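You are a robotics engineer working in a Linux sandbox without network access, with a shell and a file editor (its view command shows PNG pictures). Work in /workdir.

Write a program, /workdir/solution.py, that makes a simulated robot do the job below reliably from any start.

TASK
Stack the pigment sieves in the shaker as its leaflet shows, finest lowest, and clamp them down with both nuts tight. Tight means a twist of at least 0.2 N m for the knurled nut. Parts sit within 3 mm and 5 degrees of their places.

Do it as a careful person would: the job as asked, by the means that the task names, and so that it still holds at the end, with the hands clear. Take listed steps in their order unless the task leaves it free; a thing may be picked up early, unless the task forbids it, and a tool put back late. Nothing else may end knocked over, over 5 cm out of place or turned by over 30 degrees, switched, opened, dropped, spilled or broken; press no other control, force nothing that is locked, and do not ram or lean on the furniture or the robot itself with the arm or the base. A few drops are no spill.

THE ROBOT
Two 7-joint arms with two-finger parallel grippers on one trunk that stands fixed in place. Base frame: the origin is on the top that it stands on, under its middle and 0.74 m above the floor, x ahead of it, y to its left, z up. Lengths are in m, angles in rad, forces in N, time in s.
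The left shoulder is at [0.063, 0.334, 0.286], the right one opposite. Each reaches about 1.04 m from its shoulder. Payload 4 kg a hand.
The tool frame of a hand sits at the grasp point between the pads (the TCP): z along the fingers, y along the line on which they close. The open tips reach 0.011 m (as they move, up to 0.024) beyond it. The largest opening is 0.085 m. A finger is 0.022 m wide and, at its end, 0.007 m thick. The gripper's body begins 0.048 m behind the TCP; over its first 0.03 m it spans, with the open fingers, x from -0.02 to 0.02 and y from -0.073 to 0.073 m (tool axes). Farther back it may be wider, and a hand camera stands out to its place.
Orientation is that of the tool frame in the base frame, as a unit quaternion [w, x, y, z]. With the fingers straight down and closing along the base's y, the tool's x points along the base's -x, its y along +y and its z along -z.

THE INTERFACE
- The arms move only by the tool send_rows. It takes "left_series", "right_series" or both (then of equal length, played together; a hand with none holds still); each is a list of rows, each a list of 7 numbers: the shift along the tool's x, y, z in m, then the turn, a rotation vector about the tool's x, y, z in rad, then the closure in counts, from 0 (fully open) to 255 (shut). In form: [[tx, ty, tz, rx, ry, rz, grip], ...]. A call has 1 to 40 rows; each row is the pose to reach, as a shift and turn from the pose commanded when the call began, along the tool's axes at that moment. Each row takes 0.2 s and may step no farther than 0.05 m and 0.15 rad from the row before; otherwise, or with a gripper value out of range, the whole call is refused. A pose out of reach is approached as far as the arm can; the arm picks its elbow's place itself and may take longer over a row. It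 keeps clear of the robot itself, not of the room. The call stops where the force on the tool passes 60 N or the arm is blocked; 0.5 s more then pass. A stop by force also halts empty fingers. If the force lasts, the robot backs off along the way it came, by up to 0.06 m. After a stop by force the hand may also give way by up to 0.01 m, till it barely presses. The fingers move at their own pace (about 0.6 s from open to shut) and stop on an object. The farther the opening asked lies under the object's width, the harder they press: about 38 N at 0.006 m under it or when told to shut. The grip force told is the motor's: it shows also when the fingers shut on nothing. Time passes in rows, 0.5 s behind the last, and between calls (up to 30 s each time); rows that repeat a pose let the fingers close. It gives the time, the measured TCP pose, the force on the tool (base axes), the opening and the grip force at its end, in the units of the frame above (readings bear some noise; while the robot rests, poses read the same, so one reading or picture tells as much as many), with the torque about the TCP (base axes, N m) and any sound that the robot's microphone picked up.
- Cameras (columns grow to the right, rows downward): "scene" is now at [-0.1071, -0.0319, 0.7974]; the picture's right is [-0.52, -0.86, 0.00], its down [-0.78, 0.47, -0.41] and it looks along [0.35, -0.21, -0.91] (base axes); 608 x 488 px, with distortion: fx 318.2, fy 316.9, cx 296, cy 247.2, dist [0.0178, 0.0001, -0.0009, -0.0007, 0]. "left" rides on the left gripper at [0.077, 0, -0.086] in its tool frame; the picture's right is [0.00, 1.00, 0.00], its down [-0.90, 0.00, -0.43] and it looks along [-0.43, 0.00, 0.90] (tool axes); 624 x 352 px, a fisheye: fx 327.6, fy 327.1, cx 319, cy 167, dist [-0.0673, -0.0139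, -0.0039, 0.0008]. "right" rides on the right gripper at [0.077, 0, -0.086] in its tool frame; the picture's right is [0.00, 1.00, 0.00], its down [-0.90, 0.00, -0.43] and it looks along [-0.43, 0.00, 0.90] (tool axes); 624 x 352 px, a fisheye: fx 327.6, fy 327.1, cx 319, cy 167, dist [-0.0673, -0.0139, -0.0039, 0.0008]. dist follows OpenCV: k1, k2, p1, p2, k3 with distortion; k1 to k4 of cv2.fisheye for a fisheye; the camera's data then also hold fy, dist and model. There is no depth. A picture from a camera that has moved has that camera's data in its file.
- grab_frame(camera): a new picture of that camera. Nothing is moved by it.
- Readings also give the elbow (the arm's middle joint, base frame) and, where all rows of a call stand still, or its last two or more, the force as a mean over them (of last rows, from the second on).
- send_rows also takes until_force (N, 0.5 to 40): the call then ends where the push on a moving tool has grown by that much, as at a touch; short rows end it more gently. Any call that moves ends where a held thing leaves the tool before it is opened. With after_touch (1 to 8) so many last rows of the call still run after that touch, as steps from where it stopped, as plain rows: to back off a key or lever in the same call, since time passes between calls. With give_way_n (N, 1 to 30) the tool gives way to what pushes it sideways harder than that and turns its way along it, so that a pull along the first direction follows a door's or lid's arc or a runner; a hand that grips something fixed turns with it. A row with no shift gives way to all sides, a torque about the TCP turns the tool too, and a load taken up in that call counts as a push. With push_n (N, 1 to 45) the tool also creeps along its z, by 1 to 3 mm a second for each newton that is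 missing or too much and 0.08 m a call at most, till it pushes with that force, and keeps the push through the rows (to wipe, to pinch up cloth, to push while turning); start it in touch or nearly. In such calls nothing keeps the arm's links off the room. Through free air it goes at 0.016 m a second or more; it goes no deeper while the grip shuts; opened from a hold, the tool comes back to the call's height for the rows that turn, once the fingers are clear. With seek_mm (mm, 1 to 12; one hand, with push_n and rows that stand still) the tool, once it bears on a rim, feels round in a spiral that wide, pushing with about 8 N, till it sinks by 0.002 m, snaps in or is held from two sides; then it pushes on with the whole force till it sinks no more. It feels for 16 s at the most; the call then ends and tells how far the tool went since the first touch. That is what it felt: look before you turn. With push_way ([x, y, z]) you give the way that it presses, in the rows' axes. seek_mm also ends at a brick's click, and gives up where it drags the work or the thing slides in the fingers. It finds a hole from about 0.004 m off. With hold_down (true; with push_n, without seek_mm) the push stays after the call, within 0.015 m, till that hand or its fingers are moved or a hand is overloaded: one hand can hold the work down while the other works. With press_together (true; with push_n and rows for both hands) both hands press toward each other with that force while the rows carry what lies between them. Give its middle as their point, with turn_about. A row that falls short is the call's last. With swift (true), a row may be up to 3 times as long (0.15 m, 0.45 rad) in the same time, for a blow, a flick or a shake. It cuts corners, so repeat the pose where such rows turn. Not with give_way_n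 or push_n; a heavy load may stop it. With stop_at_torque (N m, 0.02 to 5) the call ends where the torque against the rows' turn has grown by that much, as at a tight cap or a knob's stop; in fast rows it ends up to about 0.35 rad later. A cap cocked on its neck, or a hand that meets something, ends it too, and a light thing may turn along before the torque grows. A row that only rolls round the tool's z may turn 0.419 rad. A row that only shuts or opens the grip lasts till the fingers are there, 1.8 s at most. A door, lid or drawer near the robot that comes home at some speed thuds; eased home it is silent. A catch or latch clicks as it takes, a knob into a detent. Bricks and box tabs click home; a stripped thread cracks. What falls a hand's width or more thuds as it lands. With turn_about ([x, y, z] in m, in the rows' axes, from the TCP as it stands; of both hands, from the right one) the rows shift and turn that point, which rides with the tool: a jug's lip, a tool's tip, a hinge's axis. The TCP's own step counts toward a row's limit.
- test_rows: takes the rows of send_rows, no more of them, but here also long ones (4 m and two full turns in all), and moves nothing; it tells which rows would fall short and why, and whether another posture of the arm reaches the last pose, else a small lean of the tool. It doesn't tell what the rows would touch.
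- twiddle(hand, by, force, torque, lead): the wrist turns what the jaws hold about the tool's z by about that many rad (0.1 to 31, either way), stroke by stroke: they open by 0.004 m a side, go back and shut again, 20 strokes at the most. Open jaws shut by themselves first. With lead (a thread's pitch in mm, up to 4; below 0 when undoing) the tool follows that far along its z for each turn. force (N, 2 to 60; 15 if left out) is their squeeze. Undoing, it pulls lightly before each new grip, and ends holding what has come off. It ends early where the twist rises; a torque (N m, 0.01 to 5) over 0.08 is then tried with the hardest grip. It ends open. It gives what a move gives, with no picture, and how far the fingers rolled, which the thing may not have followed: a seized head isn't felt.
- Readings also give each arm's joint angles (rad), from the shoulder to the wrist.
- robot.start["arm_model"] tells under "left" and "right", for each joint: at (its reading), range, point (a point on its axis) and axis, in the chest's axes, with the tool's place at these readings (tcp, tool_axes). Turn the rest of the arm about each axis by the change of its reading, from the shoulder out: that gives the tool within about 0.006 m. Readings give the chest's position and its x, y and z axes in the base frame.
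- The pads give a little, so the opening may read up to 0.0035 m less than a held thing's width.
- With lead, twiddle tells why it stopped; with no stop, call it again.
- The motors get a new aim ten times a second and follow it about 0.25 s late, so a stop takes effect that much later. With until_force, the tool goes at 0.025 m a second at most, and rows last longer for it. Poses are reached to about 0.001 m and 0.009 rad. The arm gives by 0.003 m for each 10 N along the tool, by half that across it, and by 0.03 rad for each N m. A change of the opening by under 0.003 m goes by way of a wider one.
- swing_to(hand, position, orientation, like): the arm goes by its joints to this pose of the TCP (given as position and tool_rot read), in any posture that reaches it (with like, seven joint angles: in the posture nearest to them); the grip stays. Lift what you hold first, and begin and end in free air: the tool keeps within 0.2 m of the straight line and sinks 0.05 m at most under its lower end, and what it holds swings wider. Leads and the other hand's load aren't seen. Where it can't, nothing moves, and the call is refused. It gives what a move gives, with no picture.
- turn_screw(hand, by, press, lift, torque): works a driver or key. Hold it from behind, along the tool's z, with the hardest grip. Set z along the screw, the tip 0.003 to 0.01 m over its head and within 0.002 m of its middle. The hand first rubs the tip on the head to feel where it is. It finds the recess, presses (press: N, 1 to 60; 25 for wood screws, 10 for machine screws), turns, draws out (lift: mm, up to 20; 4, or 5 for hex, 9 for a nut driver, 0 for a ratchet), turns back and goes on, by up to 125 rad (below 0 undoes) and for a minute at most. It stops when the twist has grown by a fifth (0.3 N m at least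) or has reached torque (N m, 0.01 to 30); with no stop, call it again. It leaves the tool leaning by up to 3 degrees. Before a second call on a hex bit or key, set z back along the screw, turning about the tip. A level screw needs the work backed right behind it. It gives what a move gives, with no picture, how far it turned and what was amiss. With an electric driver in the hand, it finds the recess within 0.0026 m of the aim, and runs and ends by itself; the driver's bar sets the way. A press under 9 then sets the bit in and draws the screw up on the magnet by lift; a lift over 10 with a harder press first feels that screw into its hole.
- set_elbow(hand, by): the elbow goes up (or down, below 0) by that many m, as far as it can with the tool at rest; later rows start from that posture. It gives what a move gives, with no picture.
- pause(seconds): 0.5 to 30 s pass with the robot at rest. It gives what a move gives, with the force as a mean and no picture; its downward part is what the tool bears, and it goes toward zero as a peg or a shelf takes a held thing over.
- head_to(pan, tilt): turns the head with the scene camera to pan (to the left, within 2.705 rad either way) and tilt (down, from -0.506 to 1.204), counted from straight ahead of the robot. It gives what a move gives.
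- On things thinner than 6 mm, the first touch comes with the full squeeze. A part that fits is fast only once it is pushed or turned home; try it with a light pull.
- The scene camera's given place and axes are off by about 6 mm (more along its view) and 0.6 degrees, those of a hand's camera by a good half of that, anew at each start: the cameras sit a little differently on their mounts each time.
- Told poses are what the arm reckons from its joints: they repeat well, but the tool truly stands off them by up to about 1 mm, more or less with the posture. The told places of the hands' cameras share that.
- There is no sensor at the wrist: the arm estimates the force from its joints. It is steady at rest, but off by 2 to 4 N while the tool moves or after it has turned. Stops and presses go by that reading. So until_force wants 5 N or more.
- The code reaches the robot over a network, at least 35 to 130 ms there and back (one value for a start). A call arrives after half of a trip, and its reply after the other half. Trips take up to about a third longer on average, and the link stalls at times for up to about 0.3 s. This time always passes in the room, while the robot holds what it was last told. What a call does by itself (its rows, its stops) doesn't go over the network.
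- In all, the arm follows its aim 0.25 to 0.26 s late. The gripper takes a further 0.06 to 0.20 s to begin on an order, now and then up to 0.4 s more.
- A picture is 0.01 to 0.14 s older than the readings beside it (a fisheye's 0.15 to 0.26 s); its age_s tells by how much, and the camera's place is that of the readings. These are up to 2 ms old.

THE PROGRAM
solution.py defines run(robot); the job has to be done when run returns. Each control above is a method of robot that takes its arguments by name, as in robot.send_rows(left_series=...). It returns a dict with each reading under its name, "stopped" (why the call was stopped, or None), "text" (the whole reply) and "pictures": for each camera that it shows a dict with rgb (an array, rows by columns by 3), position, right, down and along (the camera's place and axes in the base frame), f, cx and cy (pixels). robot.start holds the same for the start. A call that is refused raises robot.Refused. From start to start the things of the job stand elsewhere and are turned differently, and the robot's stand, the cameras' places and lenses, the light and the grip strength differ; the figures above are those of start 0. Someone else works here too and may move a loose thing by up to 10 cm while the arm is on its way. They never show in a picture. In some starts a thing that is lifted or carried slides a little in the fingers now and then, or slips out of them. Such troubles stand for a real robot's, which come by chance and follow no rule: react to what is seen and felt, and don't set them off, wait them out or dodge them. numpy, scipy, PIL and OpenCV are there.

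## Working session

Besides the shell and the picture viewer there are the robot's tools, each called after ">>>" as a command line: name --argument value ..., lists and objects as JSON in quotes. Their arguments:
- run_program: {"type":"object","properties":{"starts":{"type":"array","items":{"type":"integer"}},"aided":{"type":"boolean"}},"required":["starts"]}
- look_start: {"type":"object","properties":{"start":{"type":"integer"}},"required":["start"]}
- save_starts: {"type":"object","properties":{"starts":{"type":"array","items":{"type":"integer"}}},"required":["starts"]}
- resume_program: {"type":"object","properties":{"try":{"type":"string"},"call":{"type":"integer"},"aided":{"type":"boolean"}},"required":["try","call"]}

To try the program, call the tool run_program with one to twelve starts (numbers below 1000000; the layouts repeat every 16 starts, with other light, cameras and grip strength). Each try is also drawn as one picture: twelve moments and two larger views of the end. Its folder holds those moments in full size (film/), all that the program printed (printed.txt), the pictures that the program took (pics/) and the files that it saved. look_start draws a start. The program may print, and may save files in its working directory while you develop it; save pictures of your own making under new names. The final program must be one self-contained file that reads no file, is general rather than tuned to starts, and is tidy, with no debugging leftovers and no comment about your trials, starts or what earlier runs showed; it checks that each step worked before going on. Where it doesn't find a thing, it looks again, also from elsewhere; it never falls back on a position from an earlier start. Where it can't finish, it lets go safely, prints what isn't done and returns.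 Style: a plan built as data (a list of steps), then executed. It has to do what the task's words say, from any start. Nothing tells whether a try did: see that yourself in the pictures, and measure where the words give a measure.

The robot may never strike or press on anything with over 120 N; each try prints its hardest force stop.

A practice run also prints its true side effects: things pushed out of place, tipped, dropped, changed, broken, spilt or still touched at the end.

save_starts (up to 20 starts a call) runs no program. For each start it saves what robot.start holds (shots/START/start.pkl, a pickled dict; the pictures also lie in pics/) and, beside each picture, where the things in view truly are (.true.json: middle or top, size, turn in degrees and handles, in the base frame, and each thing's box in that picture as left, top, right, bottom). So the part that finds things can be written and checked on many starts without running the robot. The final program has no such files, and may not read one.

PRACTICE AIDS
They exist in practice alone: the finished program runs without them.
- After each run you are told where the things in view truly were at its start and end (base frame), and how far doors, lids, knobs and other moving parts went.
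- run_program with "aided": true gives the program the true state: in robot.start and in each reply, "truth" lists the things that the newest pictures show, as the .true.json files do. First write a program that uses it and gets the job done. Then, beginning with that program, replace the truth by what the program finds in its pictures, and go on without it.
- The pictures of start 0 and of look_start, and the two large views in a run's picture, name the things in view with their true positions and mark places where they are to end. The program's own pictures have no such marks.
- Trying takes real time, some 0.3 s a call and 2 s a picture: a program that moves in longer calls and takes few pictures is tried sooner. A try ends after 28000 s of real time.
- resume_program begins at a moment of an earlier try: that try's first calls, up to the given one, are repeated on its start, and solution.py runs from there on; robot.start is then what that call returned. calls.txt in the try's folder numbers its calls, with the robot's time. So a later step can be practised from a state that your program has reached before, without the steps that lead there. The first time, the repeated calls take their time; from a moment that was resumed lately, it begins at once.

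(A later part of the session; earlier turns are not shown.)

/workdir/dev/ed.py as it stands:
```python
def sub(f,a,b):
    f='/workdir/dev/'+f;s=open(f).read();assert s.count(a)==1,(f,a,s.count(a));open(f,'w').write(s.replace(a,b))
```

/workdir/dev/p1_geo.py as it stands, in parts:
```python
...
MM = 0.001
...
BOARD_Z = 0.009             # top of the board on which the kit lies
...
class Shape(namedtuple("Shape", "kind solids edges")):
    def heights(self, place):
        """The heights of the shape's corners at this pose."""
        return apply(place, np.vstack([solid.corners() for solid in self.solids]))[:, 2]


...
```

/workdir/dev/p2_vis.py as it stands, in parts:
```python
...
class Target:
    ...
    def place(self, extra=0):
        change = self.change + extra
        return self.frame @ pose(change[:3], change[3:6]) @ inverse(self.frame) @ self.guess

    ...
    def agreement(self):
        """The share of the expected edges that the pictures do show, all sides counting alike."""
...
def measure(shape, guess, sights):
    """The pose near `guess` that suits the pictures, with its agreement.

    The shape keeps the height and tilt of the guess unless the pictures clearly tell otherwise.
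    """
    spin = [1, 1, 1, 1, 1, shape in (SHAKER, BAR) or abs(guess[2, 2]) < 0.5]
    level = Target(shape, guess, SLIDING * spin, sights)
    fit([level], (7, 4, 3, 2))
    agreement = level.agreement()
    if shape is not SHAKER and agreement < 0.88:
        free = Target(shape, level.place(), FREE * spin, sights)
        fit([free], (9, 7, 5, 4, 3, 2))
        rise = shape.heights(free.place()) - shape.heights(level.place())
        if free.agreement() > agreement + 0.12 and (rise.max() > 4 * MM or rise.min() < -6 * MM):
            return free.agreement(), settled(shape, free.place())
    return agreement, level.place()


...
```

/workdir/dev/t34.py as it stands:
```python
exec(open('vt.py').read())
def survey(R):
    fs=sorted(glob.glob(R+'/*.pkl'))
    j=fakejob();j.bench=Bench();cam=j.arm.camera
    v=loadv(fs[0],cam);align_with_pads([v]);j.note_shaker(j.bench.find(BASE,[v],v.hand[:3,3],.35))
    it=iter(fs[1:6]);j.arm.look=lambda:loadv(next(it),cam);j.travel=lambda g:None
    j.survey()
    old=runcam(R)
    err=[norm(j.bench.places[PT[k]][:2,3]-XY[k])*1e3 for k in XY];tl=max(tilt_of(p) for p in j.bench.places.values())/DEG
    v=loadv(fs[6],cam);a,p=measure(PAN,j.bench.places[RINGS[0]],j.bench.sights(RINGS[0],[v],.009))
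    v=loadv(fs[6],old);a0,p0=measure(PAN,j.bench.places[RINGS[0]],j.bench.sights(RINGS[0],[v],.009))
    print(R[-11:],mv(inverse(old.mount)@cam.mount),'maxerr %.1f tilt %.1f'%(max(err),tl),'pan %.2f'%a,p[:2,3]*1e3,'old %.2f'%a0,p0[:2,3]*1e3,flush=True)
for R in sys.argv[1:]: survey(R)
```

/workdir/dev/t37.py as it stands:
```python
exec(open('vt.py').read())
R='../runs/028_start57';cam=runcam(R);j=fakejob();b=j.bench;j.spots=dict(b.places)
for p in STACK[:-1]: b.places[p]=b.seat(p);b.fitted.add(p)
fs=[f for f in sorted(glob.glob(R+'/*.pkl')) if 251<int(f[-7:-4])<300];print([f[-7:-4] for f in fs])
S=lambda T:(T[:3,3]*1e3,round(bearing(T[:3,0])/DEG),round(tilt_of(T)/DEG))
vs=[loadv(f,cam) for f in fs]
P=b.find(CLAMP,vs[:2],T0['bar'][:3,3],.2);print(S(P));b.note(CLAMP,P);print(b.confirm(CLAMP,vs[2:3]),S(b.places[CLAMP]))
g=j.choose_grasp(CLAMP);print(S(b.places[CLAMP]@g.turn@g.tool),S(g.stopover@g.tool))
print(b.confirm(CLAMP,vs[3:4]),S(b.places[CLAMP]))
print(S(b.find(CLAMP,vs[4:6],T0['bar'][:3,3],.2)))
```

```bash
cd /workdir/dev && sed -n 1,42p p2_vis.py; echo ...; sed -n 103,312p p2_vis.py
```

```text
# ---------------------------------------------------------------------------------- seeing

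class Camera:
    """What is learnt about the hand's camera: how it sits on its mount, and its colour balance."""

    def __init__(self):
        self.mount = None       # its pose in a frame at the TCP that has the camera's told axes
        self.gains = None

    def balanced(self, rgb, fingers):
        """The picture with the colour cast taken out; the black fingers serve as the grey card."""
        rgb = rgb.astype(np.float32) / 255
        if self.gains is None:
            level = cv2.GaussianBlur(rgb.sum(2), (0, 0), 2)[fingers]
            low, high = np.percentile(level, [10, 40])
            grey = rgb[fingers][(level >= low) & (level <= high)].mean(0)
            light = ((grey + 0.055) / 1.055) ** 2.4
            self.gains = ((light.mean() / light) ** (1 / 2.4)).astype(np.float32)
        return (rgb + 0.055) * self.gains


class View:
    """A picture of the hand's fisheye camera, with the geometry to measure in it."""

    def __init__(self, picture, hand, opening, camera):
        self.picture, self.hand, self.camera = picture, hand, camera
        axes = np.column_stack([picture["right"], picture["down"], picture["along"]])
        self.told = pose(hand[:3, 3], Rotation.from_matrix(axes).as_rotvec())
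        if camera.mount is None:
            camera.mount = pose(apply(inverse(self.told), picture["position"]))
        self.size, self.middle = picture["rgb"].shape[:2], np.array([picture["cx"], picture["cy"]])
        self.fingers = [apply(hand, solid.corners()) for solid in finger_solids(opening)]
        rgb = camera.balanced(picture["rgb"], self.covered(self.fingers))
        self.logs = np.log(cv2.GaussianBlur(rgb, (0, 0), 0.6))
        self.measures = {}

    @property
    def eye(self):
        return self.told @ self.camera.mount

...
        keep = sample(clear, pixels) > 0.99
        if form == "flank":
            keep &= ((view.middle - pixels) * normals).sum(1) > 0
        if form == "window":
            beyond = view.project(view.hull(far)).astype(np.float32)
            keep &= [cv2.pointPolygonTest(beyond, tuple(pixel), False) > 0 for pixel in pixels]
            normals = -normals
        points = apply(inverse(place), points)
        found.append(Trace(number, colour, points[keep], pixels[keep], normals[keep], keep.mean()))
    return found


def edge_strength(view, trace, pixels, reach):
    """From 0 to 1 for each point: how clearly the colour ends there."""
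    image, step = view.measure(trace.colour), reach * trace.normals
    drop = sample(image, pixels - step) - sample(image, pixels + step)
    return np.tanh(np.maximum(drop, 0) / COLOURS[trace.colour][1] / 2)


def sweep(view, shape, place, changes, clear, reach=1.5):
    """Of the poses `change @ place`, the one whose edges are clearest."""
    places = np.asarray(changes) @ place
    scores = np.zeros(len(places))
    for trace in traces(view, shape, place, clear):
        if len(trace.points):
            points = trace.points @ places[:, :3, :3].transpose(0, 2, 1) + places[:, None, :3, 3]
            pixels = view.project(points)
            seen = sample(clear, pixels)
            scores += (seen * edge_strength(view, trace, pixels, reach) + 0.25 * (1 - seen)).sum(1)
    return places[scores.argmax()]


def shifts(first, second, counts=(8, 8)):
    """Poses that shift over a grid with these two steps."""
    i, j = np.mgrid[-counts[0]:counts[0] + 1, -counts[1]:counts[1] + 1].reshape(2, -1, 1)
    changes = np.tile(np.eye(4), (len(i), 1, 1))
    changes[:, :3, 3] = i * np.asarray(first) + j * np.asarray(second)
    return changes


def edge_offsets(view, trace, reach):
    """How many pixels beyond each point the edge in the picture lies, and how clear it is."""
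    steps = np.arange(-reach - 1.5, reach + 1.6, 0.5)
    across = trace.pixels[:, None] + steps[:, None] * trace.normals[:, None]
    along = (trace.normals[:, ::-1] * [1, -1])[:, None]
    profile = np.mean([sample(view.measure(trace.colour), across + k * along) for k in (-1, 0, 1)], 0)
    drop, steps = profile[:, :-4] - profile[:, 4:], steps[3:-3]
    before, middle, after = drop[:, :-2], drop[:, 1:-1], drop[:, 2:]
    peaks = np.where((middle > before) & (middle >= after), middle, 0)
    best = np.arange(len(peaks)), (peaks * np.exp(-0.5 * (steps / reach) ** 2)).argmax(1)
    bend = np.maximum(2 * middle[best] - before[best] - after[best], 1e-6)
    offsets = steps[best[1]] + np.clip(0.25 * (after[best] - before[best]) / bend, -0.25, 0.25)
    return offsets, np.clip(3 * peaks[best] / COLOURS[trace.colour][1] - 0.5, 0, 1)


class Target:
    """A shape whose pose is sought. It may be off its first guess by about `slack`: three shifts
    and three turns in `frame`. `sights` are views, each with the mask in which it can be seen."""

    def __init__(self, shape, guess, slack, sights, frame=None):
        self.shape, self.guess, self.sights = shape, guess, sights
        self.frame = pose(guess[:3, 3]) if frame is None else frame
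        self.slack = np.r_[slack, 0.3, 0.3]     # the last two: pixels by which blur swells each edge
        self.change = np.zeros(8)

    def place(self, extra=0):
        change = self.change + extra
        return self.frame @ pose(change[:3], change[3:6]) @ inverse(self.frame) @ self.guess

    def edges(self, reach):
        for view, clear in self.sights:
            for trace in traces(view, self.shape, self.place(), clear):
                if len(trace.points):
                    offsets, weights = edge_offsets(view, trace, reach)
                    yield view, trace, offsets - self.change[6 + trace.number], weights

    def agreement(self):
        """The share of the expected edges that the pictures do show, all sides counting alike."""
        edges = list(self.edges(3))
        if sum(trace.share for _, trace, _, _ in edges) < (0.1 if self.shape is SHAKER else 0.3):
            return 0.0
        shown = np.concatenate([weights * (np.abs(offsets) < 1.3) for _, _, offsets, weights in edges])
        normals = np.vstack([trace.normals for _, trace, _, _ in edges])
        sides = np.round(bearing(normals.T) / (45 * DEG)).astype(int) % 8
        return np.average(shown, weights=1 / np.maximum(np.bincount(sides)[sides], 10))


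def fit(targets, reaches=(5, 3, 2, 2), camera=None):
    """Move the targets until their edges lie on those in the pictures; with `camera`, its mount too."""
    mount_slack = np.repeat([4 * MM, 0.5 * DEG], 3) if camera else np.zeros(6)
    slack = np.concatenate([target.slack for target in targets] + [mount_slack])
    nudge = 1e-5
    for reach in reaches:
        rows, misses, trust = [], [], []
        for index, target in enumerate(targets):
            place = target.place()
            nudged = [target.place(step) for step in nudge * np.eye(8)[:6]]
            for view, trace, offsets, weights in target.edges(reach):
                def slope(pixels):
                    return ((pixels - trace.pixels) * trace.normals).sum(1) / nudge

                block = np.zeros((len(slack), len(offsets)))
                block[8 * index:8 * index + 6] = [slope(view.project(apply(p, trace.points))) for p in nudged]
                block[8 * index + 6 + trace.number] = 1
                if camera:
                    eyes = [view.eye @ pose(step[:3], step[3:]) for step in nudge * np.eye(6)]
                    block[-6:] = [slope(view.project(apply(place, trace.points), eye)) for eye in eyes]
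                rows.append(block.T * slack)
                misses.append(offsets)
                in_shadow = apply(place, trace.points)[:, 2] < BOARD_Z + 4 * MM
                trust.append(weights * np.where(in_shadow, 0.1, 1))
        if not rows:
            return
        rows, misses, trust = np.vstack(rows), np.concatenate(misses), np.concatenate(trust)
        so_far = np.concatenate([target.change for target in targets] + [np.zeros(6)]) / np.maximum(slack, 1e-9)
        step = np.zeros(len(slack))
        for spread in np.geomspace(reach, 0.25 * reach, 5):
            weighted = rows.T * trust / (1 + ((misses - rows @ step) / spread) ** 2) ** 2
            step = np.linalg.solve(weighted @ rows + np.eye(len(slack)), weighted @ misses - so_far)
        step *= slack
        for index, target in enumerate(targets):
            target.change += step[8 * index:8 * index + 8]
            target.change[6:] = np.clip(target.change[6:], -1.2, 1.2)
        if camera:
            camera.mount = camera.mount @ pose(step[-6:-3], step[-3:])


def proposals(view, shape, stances, middle, radius, clear, count):
    """The likeliest poses of a shape within `radius` of `middle`, from a map of the table.

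    A stance is a pose at x = y = 0: one way in which the shape may rest.
    """
    cell = 2 * MM
    ticks = np.arange(-radius - 0.1, radius + 0.1, cell)
    x, y = np.meshgrid(middle[0] + ticks, middle[1] + ticks)
    colour, solid = shape.edges[0].colour, shape.solids[0]
    top = apply(stances[0], solid.corners())[:, 2].max()
    pixels = view.project(np.stack([x, y, np.full_like(x, top)], -1))
    seen = cv2.erode(sample(clear, pixels), np.ones((5, 5)))
    slopes = np.array(np.gradient(cv2.GaussianBlur(sample(view.measure(colour), pixels), (0, 0), 1.2)))
    slopes *= seen / (norm(slopes, axis=0) + COLOURS[colour][1] / 4)
    scores = []
    for stance in stances:
        outline = apply(stance, solid.corners())[:, :2] / cell
        half = int(np.abs(outline).max()) + 5
        patch = np.zeros((2 * half + 1,) * 2, np.float32)
        cv2.fillConvexPoly(patch, cv2.convexHull(np.round(16 * (outline + half)).astype(np.int32)), 1, shift=4)
        wanted = np.array(np.gradient(cv2.GaussianBlur(patch, (0, 0), 1)))
        wanted /= norm(wanted, axis=0).sum()
        scores.append(sum(cv2.filter2D(s, -1, w) for s, w in zip(slopes, wanted)))
    which, score = np.argmax(scores, 0), np.max(scores, 0)
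    score[np.hypot(x - middle[0], y - middle[1]) > radius] = 0
    peaks = np.argwhere((score == cv2.dilate(score, np.ones((13, 13)))) & (score > 0.12))
    peaks = sorted(map(tuple, peaks), key=lambda peak: -score[peak])[:count]
    return [pose([x[peak], y[peak], 0]) @ stances[which[peak]] for peak in peaks]


SLIDING = np.r_[10 * MM, 10 * MM, 0, 0, 0, 8 * DEG]
FREE = np.r_[8 * MM, 8 * MM, 8 * MM, 8 * DEG, 8 * DEG, 8 * DEG]


def pads_target(view):
    return Target(PADS, view.hand, np.zeros(6), [(view, np.ones(view.size, np.float32))])


def align_with_pads(views):
    """Shift the camera's mount until the open fingers, which are dark in all views, show where they are."""
    brightest = np.max([view.picture["rgb"] for view in views], 0)
    view = View({**views[0].picture, "rgb": brightest}, views[0].hand, WIDE, views[0].camera)
    pads = pads_target(view)
    right, down, along = view.eye[:3, :3].T
    across = shifts(0.7 * MM * right, 0.7 * MM * down, (20, 20))
    grid = np.vstack([pose(depth * MM * along) @ across for depth in range(-15, 16, 3)])
    seen = sweep(view, PADS, view.hand, grid, pads.sights[0][1], 2)
    view.camera.mount = inverse(view.told) @ view.hand @ inverse(seen) @ view.eye
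    pads = Target(PADS, view.hand, FREE * [1, 1, 1, 0, 0, 0], pads.sights)
    fit([pads])
    view.camera.mount = inverse(view.told) @ view.hand @ inverse(pads.place()) @ view.eye


def true_to_colour(view, shape, place, clear):
    """Whether what lies within the outline has the shape's colour."""
    trace = traces(view, shape, place, clear)[0]
    if not len(trace.points):
        return False
    inside, outside = (sample(view.logs, trace.pixels + reach * trace.normals) for reach in (-2, 2))
    purity = {colour: np.percentile(COLOURS[colour][0](*inside.T), 80) for colour in PURITY}
    if trace.colour in PURITY:
        return max(purity, key=purity.get) == trace.colour and purity[trace.colour] > PURITY[trace.colour]
    return np.median(np.ptp(inside, axis=1)) < 0.18 and np.median(np.ptp(outside, axis=1)) < 0.45


def glimpses(view, shape, stances, middle, radius, clear):
    """The poses at which a picture seems to show the shape."""
    grid = shifts([2 * MM, 0, 0], [0, 2 * MM, 0], (11, 11))
    for place in proposals(view, shape, stances, middle, radius, clear, 8 if shape is NUT else 4):
        target = Target(shape, sweep(view, shape, place, grid, clear, 2.5), SLIDING, [(view, clear)])
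        fit([target], (7, 4, 3, 2))
        if target.agreement() > 0.25 and true_to_colour(view, shape, target.place(), clear):
            yield target.place()


def settled(shape, place):
    """A shape that seems all but flat on the board is taken to be flat on it."""
    flat = pose([*place[:2, 3], BOARD_Z], bearing(place[:3, 0]) * UP)
    return flat if np.abs(shape.heights(flat) - shape.heights(place)).max() < 6.5 * MM else place


def measure(shape, guess, sights):
    """The pose near `guess` that suits the pictures, with its agreement.
```

```bash
cd /workdir/dev && cat p3_arm.py p4_bench.py
```

```text
# ---------------------------------------------------------------------------------- moving

class Trouble(Exception):
    """A step did not go as it should."""


FLIP = np.diag([-1.0, 1.0, -1.0, 1.0])
WIDE = 0.085                # the fingers fully open
EMPTY = 0.0015              # fingers that shut this far hold nothing
CRUISE_Z = 0.225            # at this height the empty hand clears everything on the table
WRIST = 0.3095              # from the wrist's middle to the TCP


def pointing_down(position, yaw, lean=(0, 0, 0)):
    """The tool's pose with its camera on the side opposite to `yaw`, leaning by a rotation vector."""
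    return pose(position, lean) @ pose(turn=yaw * UP) @ FLIP


def pitched(tool, lean):
    """The tool turned about its closing line, its finger tips staying as low as they were."""
    tips = pose([0, 0, 0.02])
    return raised(tool @ tips @ pose(turn=[0, lean, 0]) @ inverse(tips), 0.011 * abs(np.sin(lean)))


class Arm:
    """One arm, moved along straight lines between tool poses."""

    def __init__(self, robot, side):
        self.robot, self.side = robot, side
        self.shoulder = np.add(robot.start["chest position"], robot.start["arm_model"][side]["point"][1])
        self.camera = Camera()
        self.holding = False
        self.read(robot.start)
        self.aim = self.pose
        self.closure = self.counts(self.opening)

    @staticmethod
    def counts(opening):
        return float(np.interp(opening, [0, 0.018, 0.035, 0.052, 0.069, WIDE], [255, 200, 150, 100, 50, 0]))

    def read(self, reply):
        w, x, y, z = reply[self.side + "_tool_rot"]
        self.pose = pose(reply[self.side + "_position"], Rotation.from_quat([x, y, z, w]).as_rotvec())
        self.opening = reply[self.side + "_opening"]
        self.wound_up = abs(reply[self.side + "_joint angles"][2]) > 0.5    # the upper arm has drifted round
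        if self.holding and (self.opening < EMPTY or "left the tool" in (reply.get("stopped") or "")):
            self.holding, self.aim = False, self.pose
            raise Trouble("it slipped out of the fingers")

    def call(self, control, **arguments):
        """Use a control that moves the arm, and go on from where it ends."""
        reply = getattr(self.robot, control)(**arguments)
        self.read(reply)
        self.aim = self.pose
        return reply

    def coordinates(self, tool):
        """Position, lean and yaw of a pose; the yaw is counted as the wrist can turn to it."""
        axis = np.cross(-UP, tool[:3, 2])
        lean = axis / max(norm(axis), 1e-9) * np.arctan2(norm(axis), -tool[2, 2])
        yaw = turn_of(pose(turn=-lean) @ tool @ FLIP)[2]
        return np.r_[tool[:3, 3], lean, self.easy_yaw(tool) + wrapped(yaw - self.easy_yaw(tool))]

    def upright(self, tool):
        return pointing_down(tool[:3, 3], self.coordinates(tool)[6])

    def easy_yaw(self, tool):
        """The yaw at which the last joint is in the middle of its range."""
        return np.pi + bearing(tool[:3, 3] - self.shoulder)

    def strain(self, tool):
        return abs(self.coordinates(tool)[6] - self.easy_yaw(tool))

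    def reaches(self, tool):
        span = norm(apply(tool, [0, 0, -WRIST]) - self.shoulder)
        return 0.253 < span < 0.70 and tilt_of(tool @ FLIP) < 60 * DEG and self.strain(tool) < 140 * DEG

    def blend(self, start, end, share):
        c = (1 - share) * self.coordinates(start) + share * self.coordinates(end)
        return pointing_down(c[:3], c[6], c[3:6])

    def path(self, way, stride, eased=False):
        """Poses from here along the way, no more than `stride` (and 4 rad for each m of it) apart."""
        poses = []
        for start, end in zip([self.aim, *way], way):
            change = self.coordinates(end) - self.coordinates(start)
            length = max(norm(change[:3]), (norm(change[3:6]) + abs(change[6])) / 4)
            count = max(1, int(np.ceil(length / stride * (np.pi / 2 if eased else 1))))
            shares = np.arange(1, count + 1) / count
            poses += [self.blend(start, end, share) for share in (np.sin(shares * np.pi / 2) ** 2 if eased else shares)]
        return poses

    def send(self, poses, **options):
        """Go through these poses. True if the last was reached, False if the arm was stopped."""
        for first in range(0, len(poses), 40):
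            chunk = poses[first:first + 40]
            steps = [inverse(self.aim) @ tool for tool in chunk]
            rows = [[*step[:3, 3].tolist(), *turn_of(step).tolist(), self.closure] for step in steps]
            if self.call("send_rows", **{self.side + "_series": rows}, **options)["stopped"]:
                return False
            miss = inverse(chunk[-1]) @ self.pose
            if norm(miss[:3, 3]) > 8 * MM or norm(turn_of(miss)) > 3 * DEG:
                raise Trouble("the arm fell short of its pose")
            self.aim = chunk[-1]
        self.aim = self.blend(self.aim, self.pose, 0.7)     # so that the next move makes up for the miss
        return True

    def move(self, *way):
        """Go through free air along these poses."""
        if not self.send(self.path(way, 0.03 if self.holding else 0.036, eased=True)):
            raise Trouble("the arm was stopped on its way")

    def feel(self, goal, stride=2 * MM, force=6):
        """Creep to this pose. True if it was reached, False if something was touched before."""
        return self.send(self.path([goal], stride), until_force=force)

    def open_to(self, opening):
        self.holding = False
        self.closure = self.counts(opening)
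        self.send([self.aim])

    def shut(self):
        self.holding, self.closure = False, 255
        self.send([self.aim])
        self.holding = self.opening > EMPTY

    def go_home(self):
        """Swing into the posture from which the arm works: elbow up, hand ahead of the shoulder."""
        self.call("swing_to", hand=self.side, position=[self.shoulder[0] + 0.30, self.shoulder[1], 0.30],
                  orientation=[0, 1, 0, 0], like=[0, 0, 0, 1.9, 0, 1.2, 0])

    def look(self):
        self.read(self.robot.pause(seconds=0.6))
        picture = self.robot.grab_frame(camera=self.side)["pictures"][self.side]
        return View(picture, self.pose, min(self.opening, WIDE), self.camera)


# ---------------------------------------------------------------------------------- the bench

SEEN = 0.55                 # the least agreement at which a part counts as seen


def resting(shape, turn, level):
    """The pose at x = y = 0 in which the shape, turned so, rests on this level."""
    return at_height(turn, level - shape.heights(turn).min())


def ways_to_lie(shape):
    """The turns in which a shape may lie, in groups that differ only by their yaw."""
    yaws = [pose(turn=angle * DEG * UP) for angle in np.arange(0, 180, 7.5)]
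    if shape is NUT:
        on_edge = [[yaw @ pose(turn=[side * np.pi / 2, 0, 0]) for yaw in yaws[::2]] for side in (-1, 1)]
        return [[pose()], [pose(turn=[np.pi, 0, 0])], *on_edge]
    return [yaws if shape in (SHAKER, BAR) else [pose()]]


class Bench:
    """What is known of the parts: where each was last seen, and which of them are in the shaker."""

    def __init__(self):
        self.places = {}
        self.fitted = set()

    def seat(self, part):
        return self.places[BASE] @ pose(part.seat)

    def is_seated(self, part):
        offset = inverse(self.seat(part)) @ self.places[part]
        angle = max(tilt_of(offset), abs(offset[1, 0]) if part is CLAMP else 0)
        miss = max(norm(offset[:2, 3]) / (3 * MM), abs(offset[2, 3]) / (4 * MM), angle / (4 * DEG))
        return miss < (2.5 if part in NUTS else 1)      # a nut that stays on its post is centred by it

    def is_toppled(self, part):
        if part is CLAMP:
            return abs(self.places[part][2, 1]) > np.sin(8 * DEG)
        return part in NUTS and tilt_of(self.places[part]) > 25 * DEG

    def is_vacant(self, spot, part):
        return all(solid.distance(apply(inverse(place) @ spot, 0.015 * UP)) > 0.05
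                   for other, place in self.places.items() if other is not part for solid in other.shape.solids)

    def highest_loose(self, part):
        """The top of the highest other part that still lies about."""
        return max((other.shape.heights(place).max() for other, place in self.places.items()
                    if other not in (BASE, part, *self.fitted)), default=BOARD_Z)

    def note(self, part, place):
        if part is BASE:
            for rider in self.fitted:
                self.places[rider] = place @ inverse(self.places[BASE]) @ self.places[rider]
        self.places[part] = place

    def sights(self, part, views, level):
        """The views, each with a mask that leaves out the part's twin and what hides the part on this level."""
        others = [(other, apply(place, solid.corners())) for other, place in self.places.items()
                  for solid in other.shape.solids if other is not part or solid in POSTS]
        bodies = [body for other, body in others if body[:, 2].max() > level + 0.010 or other.shape is part.shape]
        sights = [(view, view.clear(bodies)) for view in views]
        if part is CLAMP:       # the dark bar does not show against the dark plate
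            plate, flange = apply(self.places[BASE], PLATE.corners()), apply(self.places[LID], FLANGE.corners())
            for view, clear in sights:
                clear[view.covered([plate], 2) & ~view.covered([flange])] = 0
        return sights

    def confirm(self, part, views):
        """Measure the part anew. False if it is not about where it was."""
        place = self.places[part]
        agreement, place = measure(part.shape, place, self.sights(part, views, place[2, 3]))
        if agreement > SEEN:
            self.note(part, place)
        return agreement > SEEN

    def levels(self, part):
        """The heights on which the part may lie, the likeliest first."""
        if part is BASE:
            return [BOARD_Z]
        rests = [BOARD_Z + 0.0106] if part is CLAMP else []
        beneath = [self.seat(CLAMP)[2, 3]] if part in NUTS else [BOARD_Z + 0.027]
        return [*rests, BOARD_Z, BOARD_Z + PLATE.z1, self.seat(part)[2, 3], *beneath, 0.0]

    def find(self, part, views, middle, radius):
        """Search the pictures for the part. Its pose, or None if they do not show it."""
        best, found = SEEN, None
        for level in self.levels(part):
            sights = self.sights(part, views, level)
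            for turns in ways_to_lie(part.shape):
                stances = [resting(part.shape, turn, level) for turn in turns]
                guesses = []
                for view, clear in sights:
                    guesses += [guess for guess in glimpses(view, part.shape, stances, middle, radius, clear)
                                if all(apart(guess, other) > 3 * MM for other in guesses)]
                for guess in guesses:
                    agreement, place = measure(part.shape, guess, sights)
                    if agreement > best:
                        best, found = agreement, place
            if best > 0.75:
                break
        return found

    def calibrate(self, views):
        """Fit the camera's mount together with the sharp-edged parts and the open fingers."""
        parts = [part for part in self.places if part not in RINGS]
        targets = [Target(part.shape, self.places[part], SLIDING, self.sights(part, views, self.places[part][2, 3]))
                   for part in parts]
        fit(targets + [pads_target(view) for view in views], (10, 7, 5, 3, 2, 2), views[0].camera)
        for part in self.places:
            self.confirm(part, views)

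    def room(self, tools, opening, part, grip=None):
        """The least gap that the hand, and with `grip` the part in it, leave to all other parts."""
        points = np.vstack([apply(place, solid.filling()) for other, place in self.places.items()
                            for solid in other.shape.solids if other is not part])
        local = np.vstack([apply(inverse(tool), points) for tool in tools])
        local = local[norm(local[:, :2], axis=1) < 0.12]
        gaps = [solid.distance(local) for solid in HAND_BODY + finger_solids(opening)]
        if grip is not None:
            gaps += [solid.distance(apply(inverse(grip), local)) for solid in part.shape.solids]
        return np.min(gaps, initial=0.02)
```

```bash
cd /workdir/dev && cat p5_job.py
```

```text
# ---------------------------------------------------------------------------------- handling

# How a kind of part is held: the TCP and the tool's yaws in the part's frame, the opening with
# which the fingers go round it, and the width between them when they have shut.
Hold = namedtuple("Hold", "point yaws opening width")
HOLDS = {
    "ring": Hold((0, -0.0357, 0.037), (0, np.pi), 0.030, 0.004),
    "cover": Hold((0, 0, 0.036), (np.pi / 2,), 0.042, 0.014),
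    "bar": Hold((0, 0, 0.024), (0, np.pi), 0.050, 0.028),
    "nut": Hold((0, 0, 0.027), (np.pi / 2,), 0.040, 0.0255),
}
BAR_OFFSETS = (0, -0.02, 0.02, -0.04, 0.04)     # where along the bar it may be held

# One way to move a part: its frame is deemed turned by `turn`, in which the tool has the pose
# `tool` and shuts to `width`. It then goes to its seat, or to a `stopover` to be grasped anew.
Grasp = namedtuple("Grasp", "cost turn tool width stopover", defaults=[None])

# Where the hand looks from: x, y and yaw in degrees, in the shaker's frame.
LOOKOUTS = [(-0.10, -0.04, 0), (-0.15, -0.06, 90), (0.15, -0.06, 90), (0.10, -0.04, 180)]

# Where a part is tried, in mm off its seat, until it goes in.
TRIALS = [(0, 0), (0, 1), (0, -1), (1, 0), (-1, 0), (1.4, 1.4), (-1.4, 1.4), (-1.4, -1.4), (1.4, -1.4)]

STANDOFF = 0.075            # a part is looked at from this far above its grasp
HEADROOM = 0.024            # a carried part passes this far over the others
LANE = 0.09                 # and is raised this far in front of its seat
HOVER = 0.022               # the last look at it is taken this far above its first touch

# Twists in N m. A nut is tight from 0.2 on. It is drawn down with twice that; fingers that slip
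# before they get there prove it tight with the lesser twists.
BINDING, BEARING = 0.07, 0.15
DRAWING, PROVING = (0.4, 0.4, 0.4), (0.3, 0.3, 0.25, 0.25, 0.22, 0.22)


class Job:
    """The steps of the plan. Each checks its outcome and raises Trouble if that is not as it should be."""

    def __init__(self, robot):
        self.arms = [Arm(robot, "right"), Arm(robot, "left")]
        self.bench = Bench()
        self.spots = {}         # where the parts lay at first
        self.load = None        # the part that was taken up and has not been set down
        self.grip = None        # its pose in the tool frame
        self.taken_from = None
        self.snags = []         # tool poses at which a grasp failed

    # ------------------------------------------------------------------ getting about

    def over_the_top(self, goal):
        top = CRUISE_Z + (0.02 if self.arm.holding else 0)
        return [at_height(tool, max(top, tool[2, 3])) for tool in (self.arm.aim, goal)] + [goal]

    def travel(self, goal):
        if not self.arm.reaches(goal):
            raise Trouble("the place is out of reach")
        if self.arm.wound_up and not self.arm.holding:
            self.straighten_arm()
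        self.arm.move(*self.over_the_top(goal))

    def carry(self, goal):
        """Bring the load to this tool pose, low over the board if there is a clear way."""
        arm, front = self.arm, -self.bench.places[BASE][:3, 1]
        entry = pose(LANE * front) @ goal
        low = at_height(entry, arm.aim[2, 3])
        corner = pose(front * (front @ (low - arm.aim)[:3, 3])) @ arm.aim
        for way in ([at_height(goal, arm.aim[2, 3]), goal], [low, entry, goal], [corner, low, entry, goal]):
            tools = arm.path(way, 0.012)
            if all(map(arm.reaches, tools)) and self.bench.room(tools, arm.opening, self.load, self.grip) > 8 * MM:
                return arm.move(*way)
        self.travel(goal)

    def stand_clear(self):
        """Raise the working hand above the table; what it still holds is first lowered until it bears."""
        if self.arm.holding:
            self.arm.feel(at_height(self.arm.aim, BOARD_Z), 4 * MM)
            self.let_go()
        lifted = self.over_the_top(self.arm.aim)[0]
        self.arm.move(lifted, self.arm.upright(at_height(lifted, max(0.32, lifted[2, 3]))))

    def straighten_arm(self):
        self.arm.call("set_elbow", hand=self.arm.side, by=0.3)
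        self.stand_clear()
        self.arm.go_home()

    # ------------------------------------------------------------------ finding

    def find_shaker(self):
        """Look for the shaker with each hand in turn; the one that sees it does the work."""
        for self.arm, idle in (self.arms, self.arms[::-1]):
            idle.move(at_height(moved_to(idle.aim, idle.shoulder + [0.36, 0, 0]), 0.36))
            self.stand_clear()
            self.arm.go_home()
            self.arm.open_to(WIDE)
            home = self.arm.aim
            for shift in ((0, 0, 0), (0.08, 0.15, 0), (0.08, -0.15, 0), (0.2, 0, 0)):
                self.arm.move(pose(shift) @ home)
                view = self.arm.look()
                align_with_pads([view])
                place = self.bench.find(BASE, [view], view.hand[:3, 3], 0.35)
                if place is not None:
                    return self.note_shaker(place)
        raise Trouble("the shaker is not to be seen")

    def note_shaker(self, place):
        """The shaker's front is the side that faces away from the arm."""
        backward = place[:3, 1] @ (place[:3, 3] - self.arm.shoulder) > 0
        self.bench.note(BASE, place @ pose(turn=np.pi * UP) if backward else place)

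    def note_found(self, part, place, views):
        """Note where a part was found. A sieve's front is its label; other round parts keep the front they had."""
        if part is BASE:
            return self.note_shaker(place)
        if part is not CLAMP:
            before = self.bench.places[part if part in SIEVES and part in self.bench.places else BASE]
            place = place @ pose(turn=bearing(place[:3, :3].T @ before[:3, 0]) * UP)
        if part in SIEVES:
            place = place @ pose(turn=label_turn(part.shape, place, self.bench.sights(part, views, place[2, 3])) * UP)
        self.bench.note(part, place)

    def lookouts(self):
        tools = [self.bench.places[BASE] @ pointing_down([x, y, 0], yaw * DEG) for x, y, yaw in LOOKOUTS]
        return list(filter(self.arm.reaches, [at_height(tool, CRUISE_Z) for tool in tools]))

    def look_from(self, lookout):
        self.travel(lookout)
        if self.arm.closure:
            self.arm.open_to(WIDE)
        return self.arm.look()

    def survey(self):
        """Look at the board from all sides, calibrate the camera and find every part."""
        bench = self.bench
        bench.places = {BASE: bench.places[BASE]}
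        views = [self.arm.look(), *map(self.look_from, self.lookouts())]
        align_with_pads(views)
        bench.calibrate(views)
        if not bench.confirm(BASE, views[-1:]):
            self.search(BASE)
            raise Trouble("the shaker was moved")
        shaker = bench.places[BASE]
        for part in [*RINGS[::-1], LID, CLAMP, *NUTS]:
            place = bench.find(part, views, shaker[:3, 3], 0.42)
            if place is None:
                self.search(part)
            else:
                self.note_found(part, place, views)
        bench.calibrate(views)
        for part in RINGS:
            self.note_found(part, bench.places[part], views)
        nuts = sorted(map(bench.places.get, NUTS), key=lambda place: place[:3, 3] @ shaker[:3, 0])
        bench.places.update(zip(NUTS, nuts))
        self.spots = dict(bench.places)

    def search(self, part):
        """Look for a part from more and more sides: near where it was last, then all over the board."""
        def facing(place, yaw, distance):
            return at_height(pointing_down(place[:3, 3] - distance * heading(yaw), yaw), CRUISE_Z)

        last = self.bench.places.get(part, self.bench.places[BASE])
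        nearby = [facing(last, self.arm.easy_yaw(last) + side * DEG, 0.08) for side in (-60, 60, 0)]
        views, place = [], None
        for lookout in [*filter(self.arm.reaches, nearby), *self.lookouts()]:
            views.append(self.look_from(lookout))
            if len(views) > 1:
                place = self.bench.find(part, views[-3:], last[:3, 3], min(0.1 * len(views), 0.5))
            if place is not None:
                label_side = facing(place, bearing(last[:3, 1]), 0.14)
                if part in SIEVES and self.arm.reaches(label_side):
                    views.append(self.look_from(label_side))
                return self.note_found(part, place, views)
        raise Trouble(f"the {part.name} is not to be seen")

    # ------------------------------------------------------------------ taking up

    def seating_grasps(self, part):
        """The ways to take a part to its seat. An upright hand at a ring's front or the bar's middle costs
        least; a canted hand, which squares the part up as it shuts, is the last resort. A sieve that can't be
        taken by its label goes back to its spot first, so that the labels end in line as in the leaflet."""
        hold, place, spot = HOLDS[part.shape.kind], self.bench.places[part], self.spots[part]
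        strayed = part in SIEVES and norm(apply(place, hold.point) - apply(spot, hold.point)) > 0.01
        goes_back = strayed and self.bench.is_vacant(spot, part)
        spins = (0, np.pi) if part is CLAMP else np.arange(-180, 180, 15) * DEG
        offsets = BAR_OFFSETS if part is CLAMP else [0]
        leans, cants = np.array([0, -12, 12, -24, 24]) * DEG, np.array([0, -8, 8]) * DEG
        for spin, offset, yaw, lean, cant in product(spins, offsets, hold.yaws, leans, cants):
            spun = pose(turn=spin * UP)
            tool = spun @ pose([offset, 0, 0]) @ pitched(pointing_down(hold.point, yaw), lean)
            turn = tool @ pose(turn=[cant, 0, 0]) @ inverse(tool)
            cost = (20 * abs(lean) + (100 * abs(offset) if part is CLAMP else abs(spin)) + 100 * bool(cant)
                    + 0.5 * self.arm.strain(place @ turn @ tool))
            yield Grasp(cost + 10 * bool(part in SIEVES and spin), turn @ spun, inverse(spun) @ tool, hold.width)
            if goes_back and spin:
                yield Grasp(cost, turn, tool, hold.width, spot)

    def righting_grasps(self, nut):
        """The ways to roll a toppled nut toward upright: the hand takes it leaning one way and sets it
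        down leaning the other. Failing that, ways to move it to where there is room for this."""
        place, shaker = self.bench.places[nut], self.bench.places[BASE]
        upside_down = tilt_of(place) > 135 * DEG
        knurl = pose((KNURL.z0 + KNURL.z1) / 2 * UP)
        # The knurl in the tool frame: held for rolling, and held by the very tips.
        deep = [0.0055, 0, 0.022] if upside_down else [-0.0025, 0, 0.0185]
        shallow = [-0.001, 0, 0.0235]

        def leaning(middle, yaw, lean, held):
            return pointing_down(middle[:3, 3], yaw) @ pose(turn=[0, lean, 0]) @ inverse(pose(held))

        vacant = [spot for spot in map(self.spots.get, RINGS + NUTS) if self.bench.is_vacant(spot, nut)]
        for side, spot in product(np.arange(0, 360, 15 if upside_down else 90) * DEG, vacant):
            astray = 0 if upside_down else side     # a nut can only be rolled with its top toward the camera
            width = KNURL.z1 if abs(np.sin(astray)) > 0.5 else 2 * KNURL.r
            outward = bearing(shaker[:3, 0] * (inverse(shaker) @ spot)[0, 3])
            rolls = [] if astray else [(deep, -25 * DEG, min(tilt_of(place), 80 * DEG))]
            for held, lean, roll in [*rolls, *product((deep, shallow), (0, -25 * DEG), [0])]:
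                start = leaning(place @ knurl, bearing(place[:3, 2]) + np.pi + side, lean, held)
                tool = inverse(place) @ start
                goal = leaning(spot, outward + np.pi + astray, lean + roll, held) @ inverse(tool)
                cost = 10 * (not roll) + 100 * (held is shallow) + self.arm.strain(start) + apart(place, spot)
                yield Grasp(cost, pose(), tool, width, raised(goal, BOARD_Z - NUT.heights(goal).min()))

    def levelling_grasps(self, bar):
        """The ways to take the bar, tipped up on a long edge, with an upright hand back to its rests."""
        place, hold = self.bench.places[bar], HOLDS["bar"]
        turn = pose(turn=[-np.arcsin(place[2, 1]), 0, 0]) @ pose(-BEAM.hy * abs(place[2, 1]) * UP)
        for offset, yaw, spin in product(BAR_OFFSETS, hold.yaws, (0, np.pi)):
            tool, spot = pose([offset, 0, 0]) @ pointing_down(hold.point, yaw), self.spots[bar] @ pose(turn=spin * UP)
            cost = 100 * abs(offset) + norm(turn_of(inverse(place) @ spot))
            yield Grasp(cost, turn, tool, hold.width, spot)

    def choose_grasp(self, part):
        """The best grasp that leaves the hand room where the part lies and where it is to go, or None."""
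        opening, place = HOLDS[part.shape.kind].opening, self.bench.places[part]

        def has_room(tool, gap):
            tools = [raised(tool, by) for by in np.linspace(0, STANDOFF, 4)]
            return all(map(self.arm.reaches, tools)) and self.bench.room(tools, opening, part) > gap

        ways = self.seating_grasps
        if self.bench.is_toppled(part):
            ways = self.levelling_grasps if part is CLAMP else self.righting_grasps
        options = []
        for grasp in ways(part):
            tool = place @ grasp.turn @ grasp.tool
            snagged = sum(apart(tool, snag) < 0.012 and abs(tool[:3, 1] @ snag[:3, 1]) > 0.8 for snag in self.snags)
            options += [(grasp.cost + 200 * snagged - 10 * gap, grasp, tool, gap * MM) for gap in (8, 3, 0)]
        for _, grasp, tool, gap in sorted(options, key=lambda option: option[0]):
            goal = self.bench.seat(part) if grasp.stopover is None else grasp.stopover
            if has_room(tool, gap) and has_room(goal @ grasp.tool, 0):
                return grasp
        return None

    def approach(self, part):
        """Bring the hand over the part and see that the part is still there. Gives the grasp."""
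        if self.load:
            raise Trouble(f"the hand is not rid of the {self.load.name}")
        for _ in range(4):
            grasp, expected = self.choose_grasp(part), self.bench.places[part]
            if grasp is None:
                self.search(part)
                raise Trouble(f"there is no room to grasp the {part.name}")
            self.arm.open_to(HOLDS[part.shape.kind].opening)
            self.travel(raised(expected @ grasp.turn @ grasp.tool, STANDOFF))
            if not self.bench.confirm(part, [self.arm.look()]):
                self.snags.clear()
                self.search(part)
                continue
            change = inverse(expected) @ self.bench.places[part]
            if norm(change[:3, 3]) < 8 * MM and norm(turn_of(change)) < 10 * DEG:
                return grasp
        raise Trouble(f"the {part.name} does not stay put")

    def take_up(self, part, grasp):
        arm, place = self.arm, self.bench.places[part] @ grasp.turn
        tool = place @ grasp.tool
        if not (arm.feel(raised(tool, 0.035), 5 * MM, 9) and arm.feel(raised(tool, 0.008), 4 * MM, 8) and arm.feel(tool)):
            if arm.pose[2, 3] - tool[2, 3] > 3 * MM:
                self.snags.append(tool)
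                raise Trouble("the fingers met something")
        arm.shut()
        if abs(arm.opening - grasp.width) > 3 * MM:
            self.snags.append(tool)
            arm.open_to(HOLDS[part.shape.kind].opening)
            raise Trouble(f"the fingers missed the {part.name}")
        self.load, self.grip, self.taken_from = part, inverse(grasp.tool), place
        arm.move(raised(arm.aim, max(self.bench.highest_loose(part) + HEADROOM - place[2, 3], 0.035)))

    def check_grip(self):
        """See that the load sits straight in the fingers, and how far it has slid down them. Gives the view."""
        view, part = self.arm.look(), self.load
        place = view.hand @ self.grip
        sights = self.bench.sights(part, [view], place[2, 3])
        guess = sweep(view, part.shape, place, [pose(-by * MM * UP) for by in np.arange(-3, 18, 0.5)], sights[0][1], 2)
        pads = view.hand @ pose([0, 0, 0.015])
        straight = Target(part.shape, guess, [0, MM, 5 * MM, 0, 0, DEG * (part is CLAMP)], sights, pads)
        fit([straight])
        free = Target(part.shape, straight.place(), [5 * MM, MM, 5 * MM, 2 * DEG, 10 * DEG, 0], sights, pads)
        fit([free], (9, 7, 5, 3, 2))
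        rise = (inverse(place) @ straight.place())[2, 3]
        askew = abs(free.change[0]) > 4 * MM or abs(free.change[4]) > 4 * DEG
        if straight.agreement() < max(0.4, askew * free.agreement() - 0.25) or (part in NUTS and rise > 2 * MM):
            raise Trouble(f"the {part.name} does not sit right in the fingers")
        if abs(rise) > 2 * MM:
            self.grip = self.grip @ pose(rise * UP)
        self.bench.note(part, view.hand @ self.grip)
        return view

    # ------------------------------------------------------------------ setting down

    def let_go(self):
        self.bench.note(self.load, self.arm.pose @ self.grip)
        opening, self.load = HOLDS[self.load.shape.kind].opening, None
        self.arm.open_to(opening)

    def set_down(self, place):
        goal = place @ inverse(self.grip)
        self.carry(raised(goal, 0.025))
        self.arm.feel(raised(goal, -0.006))
        self.let_go()

    def insert(self):
        """Lower the load into its seat. It is in when it bears at the right depth, or holds against a light pull."""
        arm, part = self.arm, self.load
        self.carry(raised(self.bench.seat(part) @ inverse(self.grip), part.entry + HOVER))
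        for x, y in TRIALS:
            if not self.bench.confirm(BASE, [self.check_grip()]):
                raise Trouble("the shaker is not where it was")
            goal = self.bench.seat(part) @ pose([x * MM, y * MM, 0]) @ inverse(self.grip)
            if arm.feel(raised(goal, part.entry + 0.010), 4 * MM, 8) and arm.feel(raised(goal, part.entry + 0.003)):
                if not arm.feel(raised(goal, -0.006)) and arm.pose[2, 3] - goal[2, 3] < min(4 * MM, 0.8 * part.entry):
                    return
                if not arm.feel(at_height(arm.aim, goal[2, 3] + part.entry + 0.010), force=8):
                    return
            arm.feel(at_height(arm.aim, goal[2, 3] + part.entry + HOVER), 4 * MM, 10)
        raise Trouble(f"the {part.name} does not go into its place")

    def check_seat(self, part):
        """Look down on the shaker and see that the part sits in it."""
        view = self.arm.look()
        if not self.bench.confirm(BASE, [view]):
            self.search(BASE)
        if not (self.bench.confirm(part, [view]) and self.bench.is_seated(part)):
            self.search(part)
        if not self.bench.is_seated(part):
            self.bench.fitted.discard(part)
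            raise Trouble(f"the {part.name} does not sit in its place")

    def recover(self):
        """After trouble: put back what is held, and find it again, or what was dropped."""
        part = self.load
        if part:
            self.arm.shut()
            if self.arm.holding:
                self.set_down(self.taken_from)
                self.search(BASE)
            else:
                self.load = None
                self.bench.note(part, self.arm.pose @ self.grip)
            self.search(part)
        self.arm.move(self.over_the_top(self.arm.aim)[0])

    def fetch(self, part):
        """Take a part up so that it can be seated. One that lies awkwardly is first set down in a better way."""
        for _ in range(6):
            grasp = self.approach(part)
            self.take_up(part, grasp)
            if grasp.stopover is None:
                return
            self.set_down(grasp.stopover)
            self.search(part)
        raise Trouble(f"the {part.name} does not come to lie right")

    def fit_part(self, part):
        """Take a part from where it lies to its seat in the shaker."""
        if not self.bench.is_seated(part):
            self.fetch(part)
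            self.check_grip()
            self.insert()
            self.let_go()
            self.bench.note(part, self.bench.seat(part))
            self.arm.move(raised(self.arm.aim, 0.05))
            self.check_seat(part)
        self.bench.fitted.add(part)

    # ------------------------------------------------------------------ the nuts

    def nut_tool(self, nut):
        """The tool's pose round a nut on its post, with the finger tips well clear of the bar."""
        hold = HOLDS["nut"]
        middle = at_height(self.bench.seat(nut), self.bench.places[nut][2, 3] + 1.5 * MM)
        return middle @ pointing_down(hold.point, hold.yaws[0])

    def check_nut(self, nut):
        self.arm.open_to(HOLDS["nut"].opening)
        self.travel(raised(self.nut_tool(nut), 0.05))
        self.check_seat(nut)

    def screw(self, nut, by, twist):
        """Turn a nut down its post by this much at most. Gives the turn made, and whether the twist was reached."""
        arm, bench = self.arm, self.bench
        self.check_nut(nut)
        if not (arm.feel(raised(self.nut_tool(nut), 0.014), 5 * MM, 9) and arm.feel(self.nut_tool(nut), 3 * MM, 8)):
            raise Trouble("the fingers met something")
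        reply = arm.call("twiddle", hand=arm.side, by=by, force=15, torque=twist, lead=PITCH / MM)
        turned, reached = reply.get("fingers rolled", 0), "torque asked" in (reply["stopped"] or "")
        height = bench.places[nut][2, 3] - turned * PITCH / (2 * np.pi)
        bench.note(nut, at_height(bench.seat(nut), max(height, bench.seat(nut)[2, 3] - NUT_TRAVEL)))
        if reply["stopped"] and not reached and "turns too hard" not in reply["stopped"]:
            raise Trouble(reply["stopped"])
        return turned, reached

    def fit_nut(self, nut):
        """Set a nut on its post and spin it down until it is just short of the bar."""
        self.fit_part(nut)
        for _ in range(6):
            play = self.bench.places[nut][2, 3] - self.bench.seat(nut)[2, 3] + NUT_TRAVEL
            if play < MM:
                return self.check_nut(nut)
            self.screw(nut, min(2 * np.pi * (play - 0.6 * MM) / PITCH, 15), BINDING)
        raise Trouble(f"the {nut.name} binds on its post")

    def bring_to_bear(self, nut):
        if not any(self.screw(nut, 14, BEARING)[1] for _ in range(2)):
            raise Trouble(f"the {nut.name} turns without coming to bear")

    def tighten(self, nut, twists):
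        """Twist a nut until it stands the twist with no more turn than the fingers' own play."""
        for twist in twists:
            turned, reached = self.screw(nut, 4, twist)
            if reached and turned < 1:
                return
        raise Trouble(f"the {nut.name} does not come tight")

    def inspect(self):
        for nut in NUTS[::-1]:
            self.check_nut(nut)
        self.travel(raised(self.bench.seat(CLAMP) @ pointing_down(HOLDS["bar"].point, 0), 0.05))
        self.check_seat(CLAMP)


# ---------------------------------------------------------------------------------- the plan

Step = namedtuple("Step", "title action arguments", defaults=[()])

PLAN = [
    Step("find the shaker", Job.find_shaker),
    Step("find the parts", Job.survey),
    *[Step(f"fit the {part.name}", Job.fit_part, [part]) for part in STACK],
    *[Step(f"screw on the {nut.name}", Job.fit_nut, [nut]) for nut in NUTS],
    Step("bring the first nut to bear", Job.bring_to_bear, [NUTS[0]]),
    Step("tighten the first nut", Job.tighten, [NUTS[0], DRAWING + PROVING]),
    Step("bring the second nut to bear", Job.bring_to_bear, [NUTS[1]]),
    Step("tighten the second nut", Job.tighten, [NUTS[1], DRAWING + PROVING]),
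    Step("feel that the first nut is still tight", Job.tighten, [NUTS[0], PROVING]),
    Step("look the clamp over", Job.inspect),
]
RECOVERY = Step("recover", Job.recover)
RETREAT = Step("take the hand away", Job.stand_clear)
ATTEMPTS = 8


def run(robot):
    job = Job(robot)

    def succeeds(step):
        try:
            step.action(job, *step.arguments)
            return True
        except (Trouble, robot.Refused, cv2.error, np.linalg.LinAlgError) as trouble:
            print(f"Could not {step.title}: {trouble}.")
            return False

    def succeeds_at_last(step):
        for _ in range(ATTEMPTS):
            if succeeds(step):
                return True
            succeeds(RECOVERY)
        return False

    left = list(dropwhile(succeeds_at_last, PLAN))
    succeeds_at_last(RETREAT)
    print("Not done: " + "; ".join(step.title for step in left) + "." if left else "The sieves are stacked and clamped.")
```

```bash
cd /workdir/dev && python3 - <<'E'
from ed import sub
sub('p2_vis.py','''        rise = shape.heights(free.place()) - shape.heights(level.place())
        if free.agreement() > agreement + 0.12 and (rise.max() > 4 * MM or rise.min() < -6 * MM):
''','''        heights = shape.heights(free.place())
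        rise = heights - shape.heights(level.place())
        fallen = rise.min() < -6 * MM and heights.min() > BOARD_Z - 6 * MM
        if free.agreement() > agreement + 0.12 and (rise.max() > 4 * MM or fallen):
''')
E
python3 t37.py; ls -d ../runs/029_* ../runs/027_* | xargs -P 6 -n 3 python3 t34.py; nproc
```

```text
['256', '262', '267', '277', '281', '284', '288', '298']
(array([ 384.33, -330.15,   13.8 ]), 90, 21)
True (array([ 383.88, -330.45,   13.8 ]), 90, 21)
(array([ 383.88, -330.47,   32.88]), -90, 180) (array([ 416., -330.,   43.]), -90, 180)
False (array([ 383.88, -330.45,   13.8 ]), 90, 21)
(array([ 375.92, -330.22,    9.  ]), 90, 0)
027_start53 [ 0.  0. -0. -0. -0. -0.] maxerr 1.6 tilt 0.0 pan 1.00 [206.63 -85.14] old 1.00 [206.63 -85.14]
029_start61 [ 0.02  0.01  0.01  0.06 -0.06  0.18] maxerr 1.9 tilt 0.0 pan 0.00 [207.12 -86.07] old 0.00 [207.12 -86.07]
029_start64 [ 0.02 -0.   -0.01 -0.03 -0.04  0.14] maxerr 0.8 tilt 0.0 pan 0.00 [206.46 -85.67] old 0.00 [206.46 -85.67]
027_start50 [-0. -0.  0. -0.  0. -0.] maxerr 1.8 tilt 0.0 pan 1.00 [205.85 -85.33] old 1.00 [205.85 -85.33]
027_start46 [ 0. -0.  0. -0. -0.  0.] maxerr 1.5 tilt 0.0 pan 1.00 [206.29 -85.06] old 1.00 [206.29 -85.06]
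027_start34 [-0.  0. -0.  0.  0. -0.] maxerr 1.2 tilt 0.0 pan 1.00 [206.12 -84.81] old 1.00 [206.12 -84.81]
029_start57 [ 0.01 -0.    0.01 -0.01 -0.02  0.11] maxerr 1.7 tilt 0.0 pan 0.00 [207.36 -85.97] old 0.00 [207.36 -85.97]
029_start65 [ 0.01 -0.01 -0.01 -0.06 -0.01  0.17] maxerr 1.4 tilt 0.0 pan 0.00 [207.38 -84.86] old 0.00 [207.38 -84.86]
027_start51 [ 0. -0. -0. -0.  0.  0.] maxerr 1.8 tilt 0.0 pan 1.00 [206.91 -84.88] old 1.00 [206.91 -84.88]
027_start47 [-0. -0. -0. -0.  0. -0.] maxerr 1.3 tilt 0.0 pan 1.00 [206.25 -84.92] old 1.00 [206.25 -84.92]
029_start62 [ 0.01  0.   -0.    0.02 -0.04  0.13] maxerr 1.5 tilt 0.0 pan 0.00 [207.28 -85.71] old 0.00 [207.28 -85.71]
027_start44 [ 0. -0.  0. -0.  0.  0.] maxerr 1.5 tilt 0.0 pan 1.00 [206.28 -84.76] old 1.00 [206.28 -84.76]
029_start59 [ 0.01 -0.   -0.   -0.02 -0.01  0.12] maxerr 1.3 tilt 0.0 pan 0.00 [207.02 -85.79] old 0.00 [207.02 -85.79]
027_start48 [-0. -0.  0. -0. -0. -0.] maxerr 1.1 tilt 0.0 pan 1.00 [205.93 -84.76] old 1.00 [205.93 -84.76]
029_start66 [ 0.01  0.    0.01  0.03 -0.07  0.01] maxerr 1.3 tilt 0.0 pan 0.00 [206.75 -86.11] old 0.00 [206.75 -86.11]
027_start52 [ 0. -0.  0. -0. -0. -0.] maxerr 0.6 tilt 0.0 pan 1.00 [206.02 -84.74] old 1.00 [206.02 -84.74]
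029_start63 [ 0.01 -0.01 -0.01 -0.06 -0.03  0.15] maxerr 1.0 tilt 0.0 pan 0.00 [206.34 -85.25] old 0.00 [206.34 -85.25]
027_start45 [-0. -0. -0. -0.  0. -0.] maxerr 1.4 tilt 0.0 pan 0.17 [207.24 -83.25] old 0.17 [207.24 -83.25]
2
```

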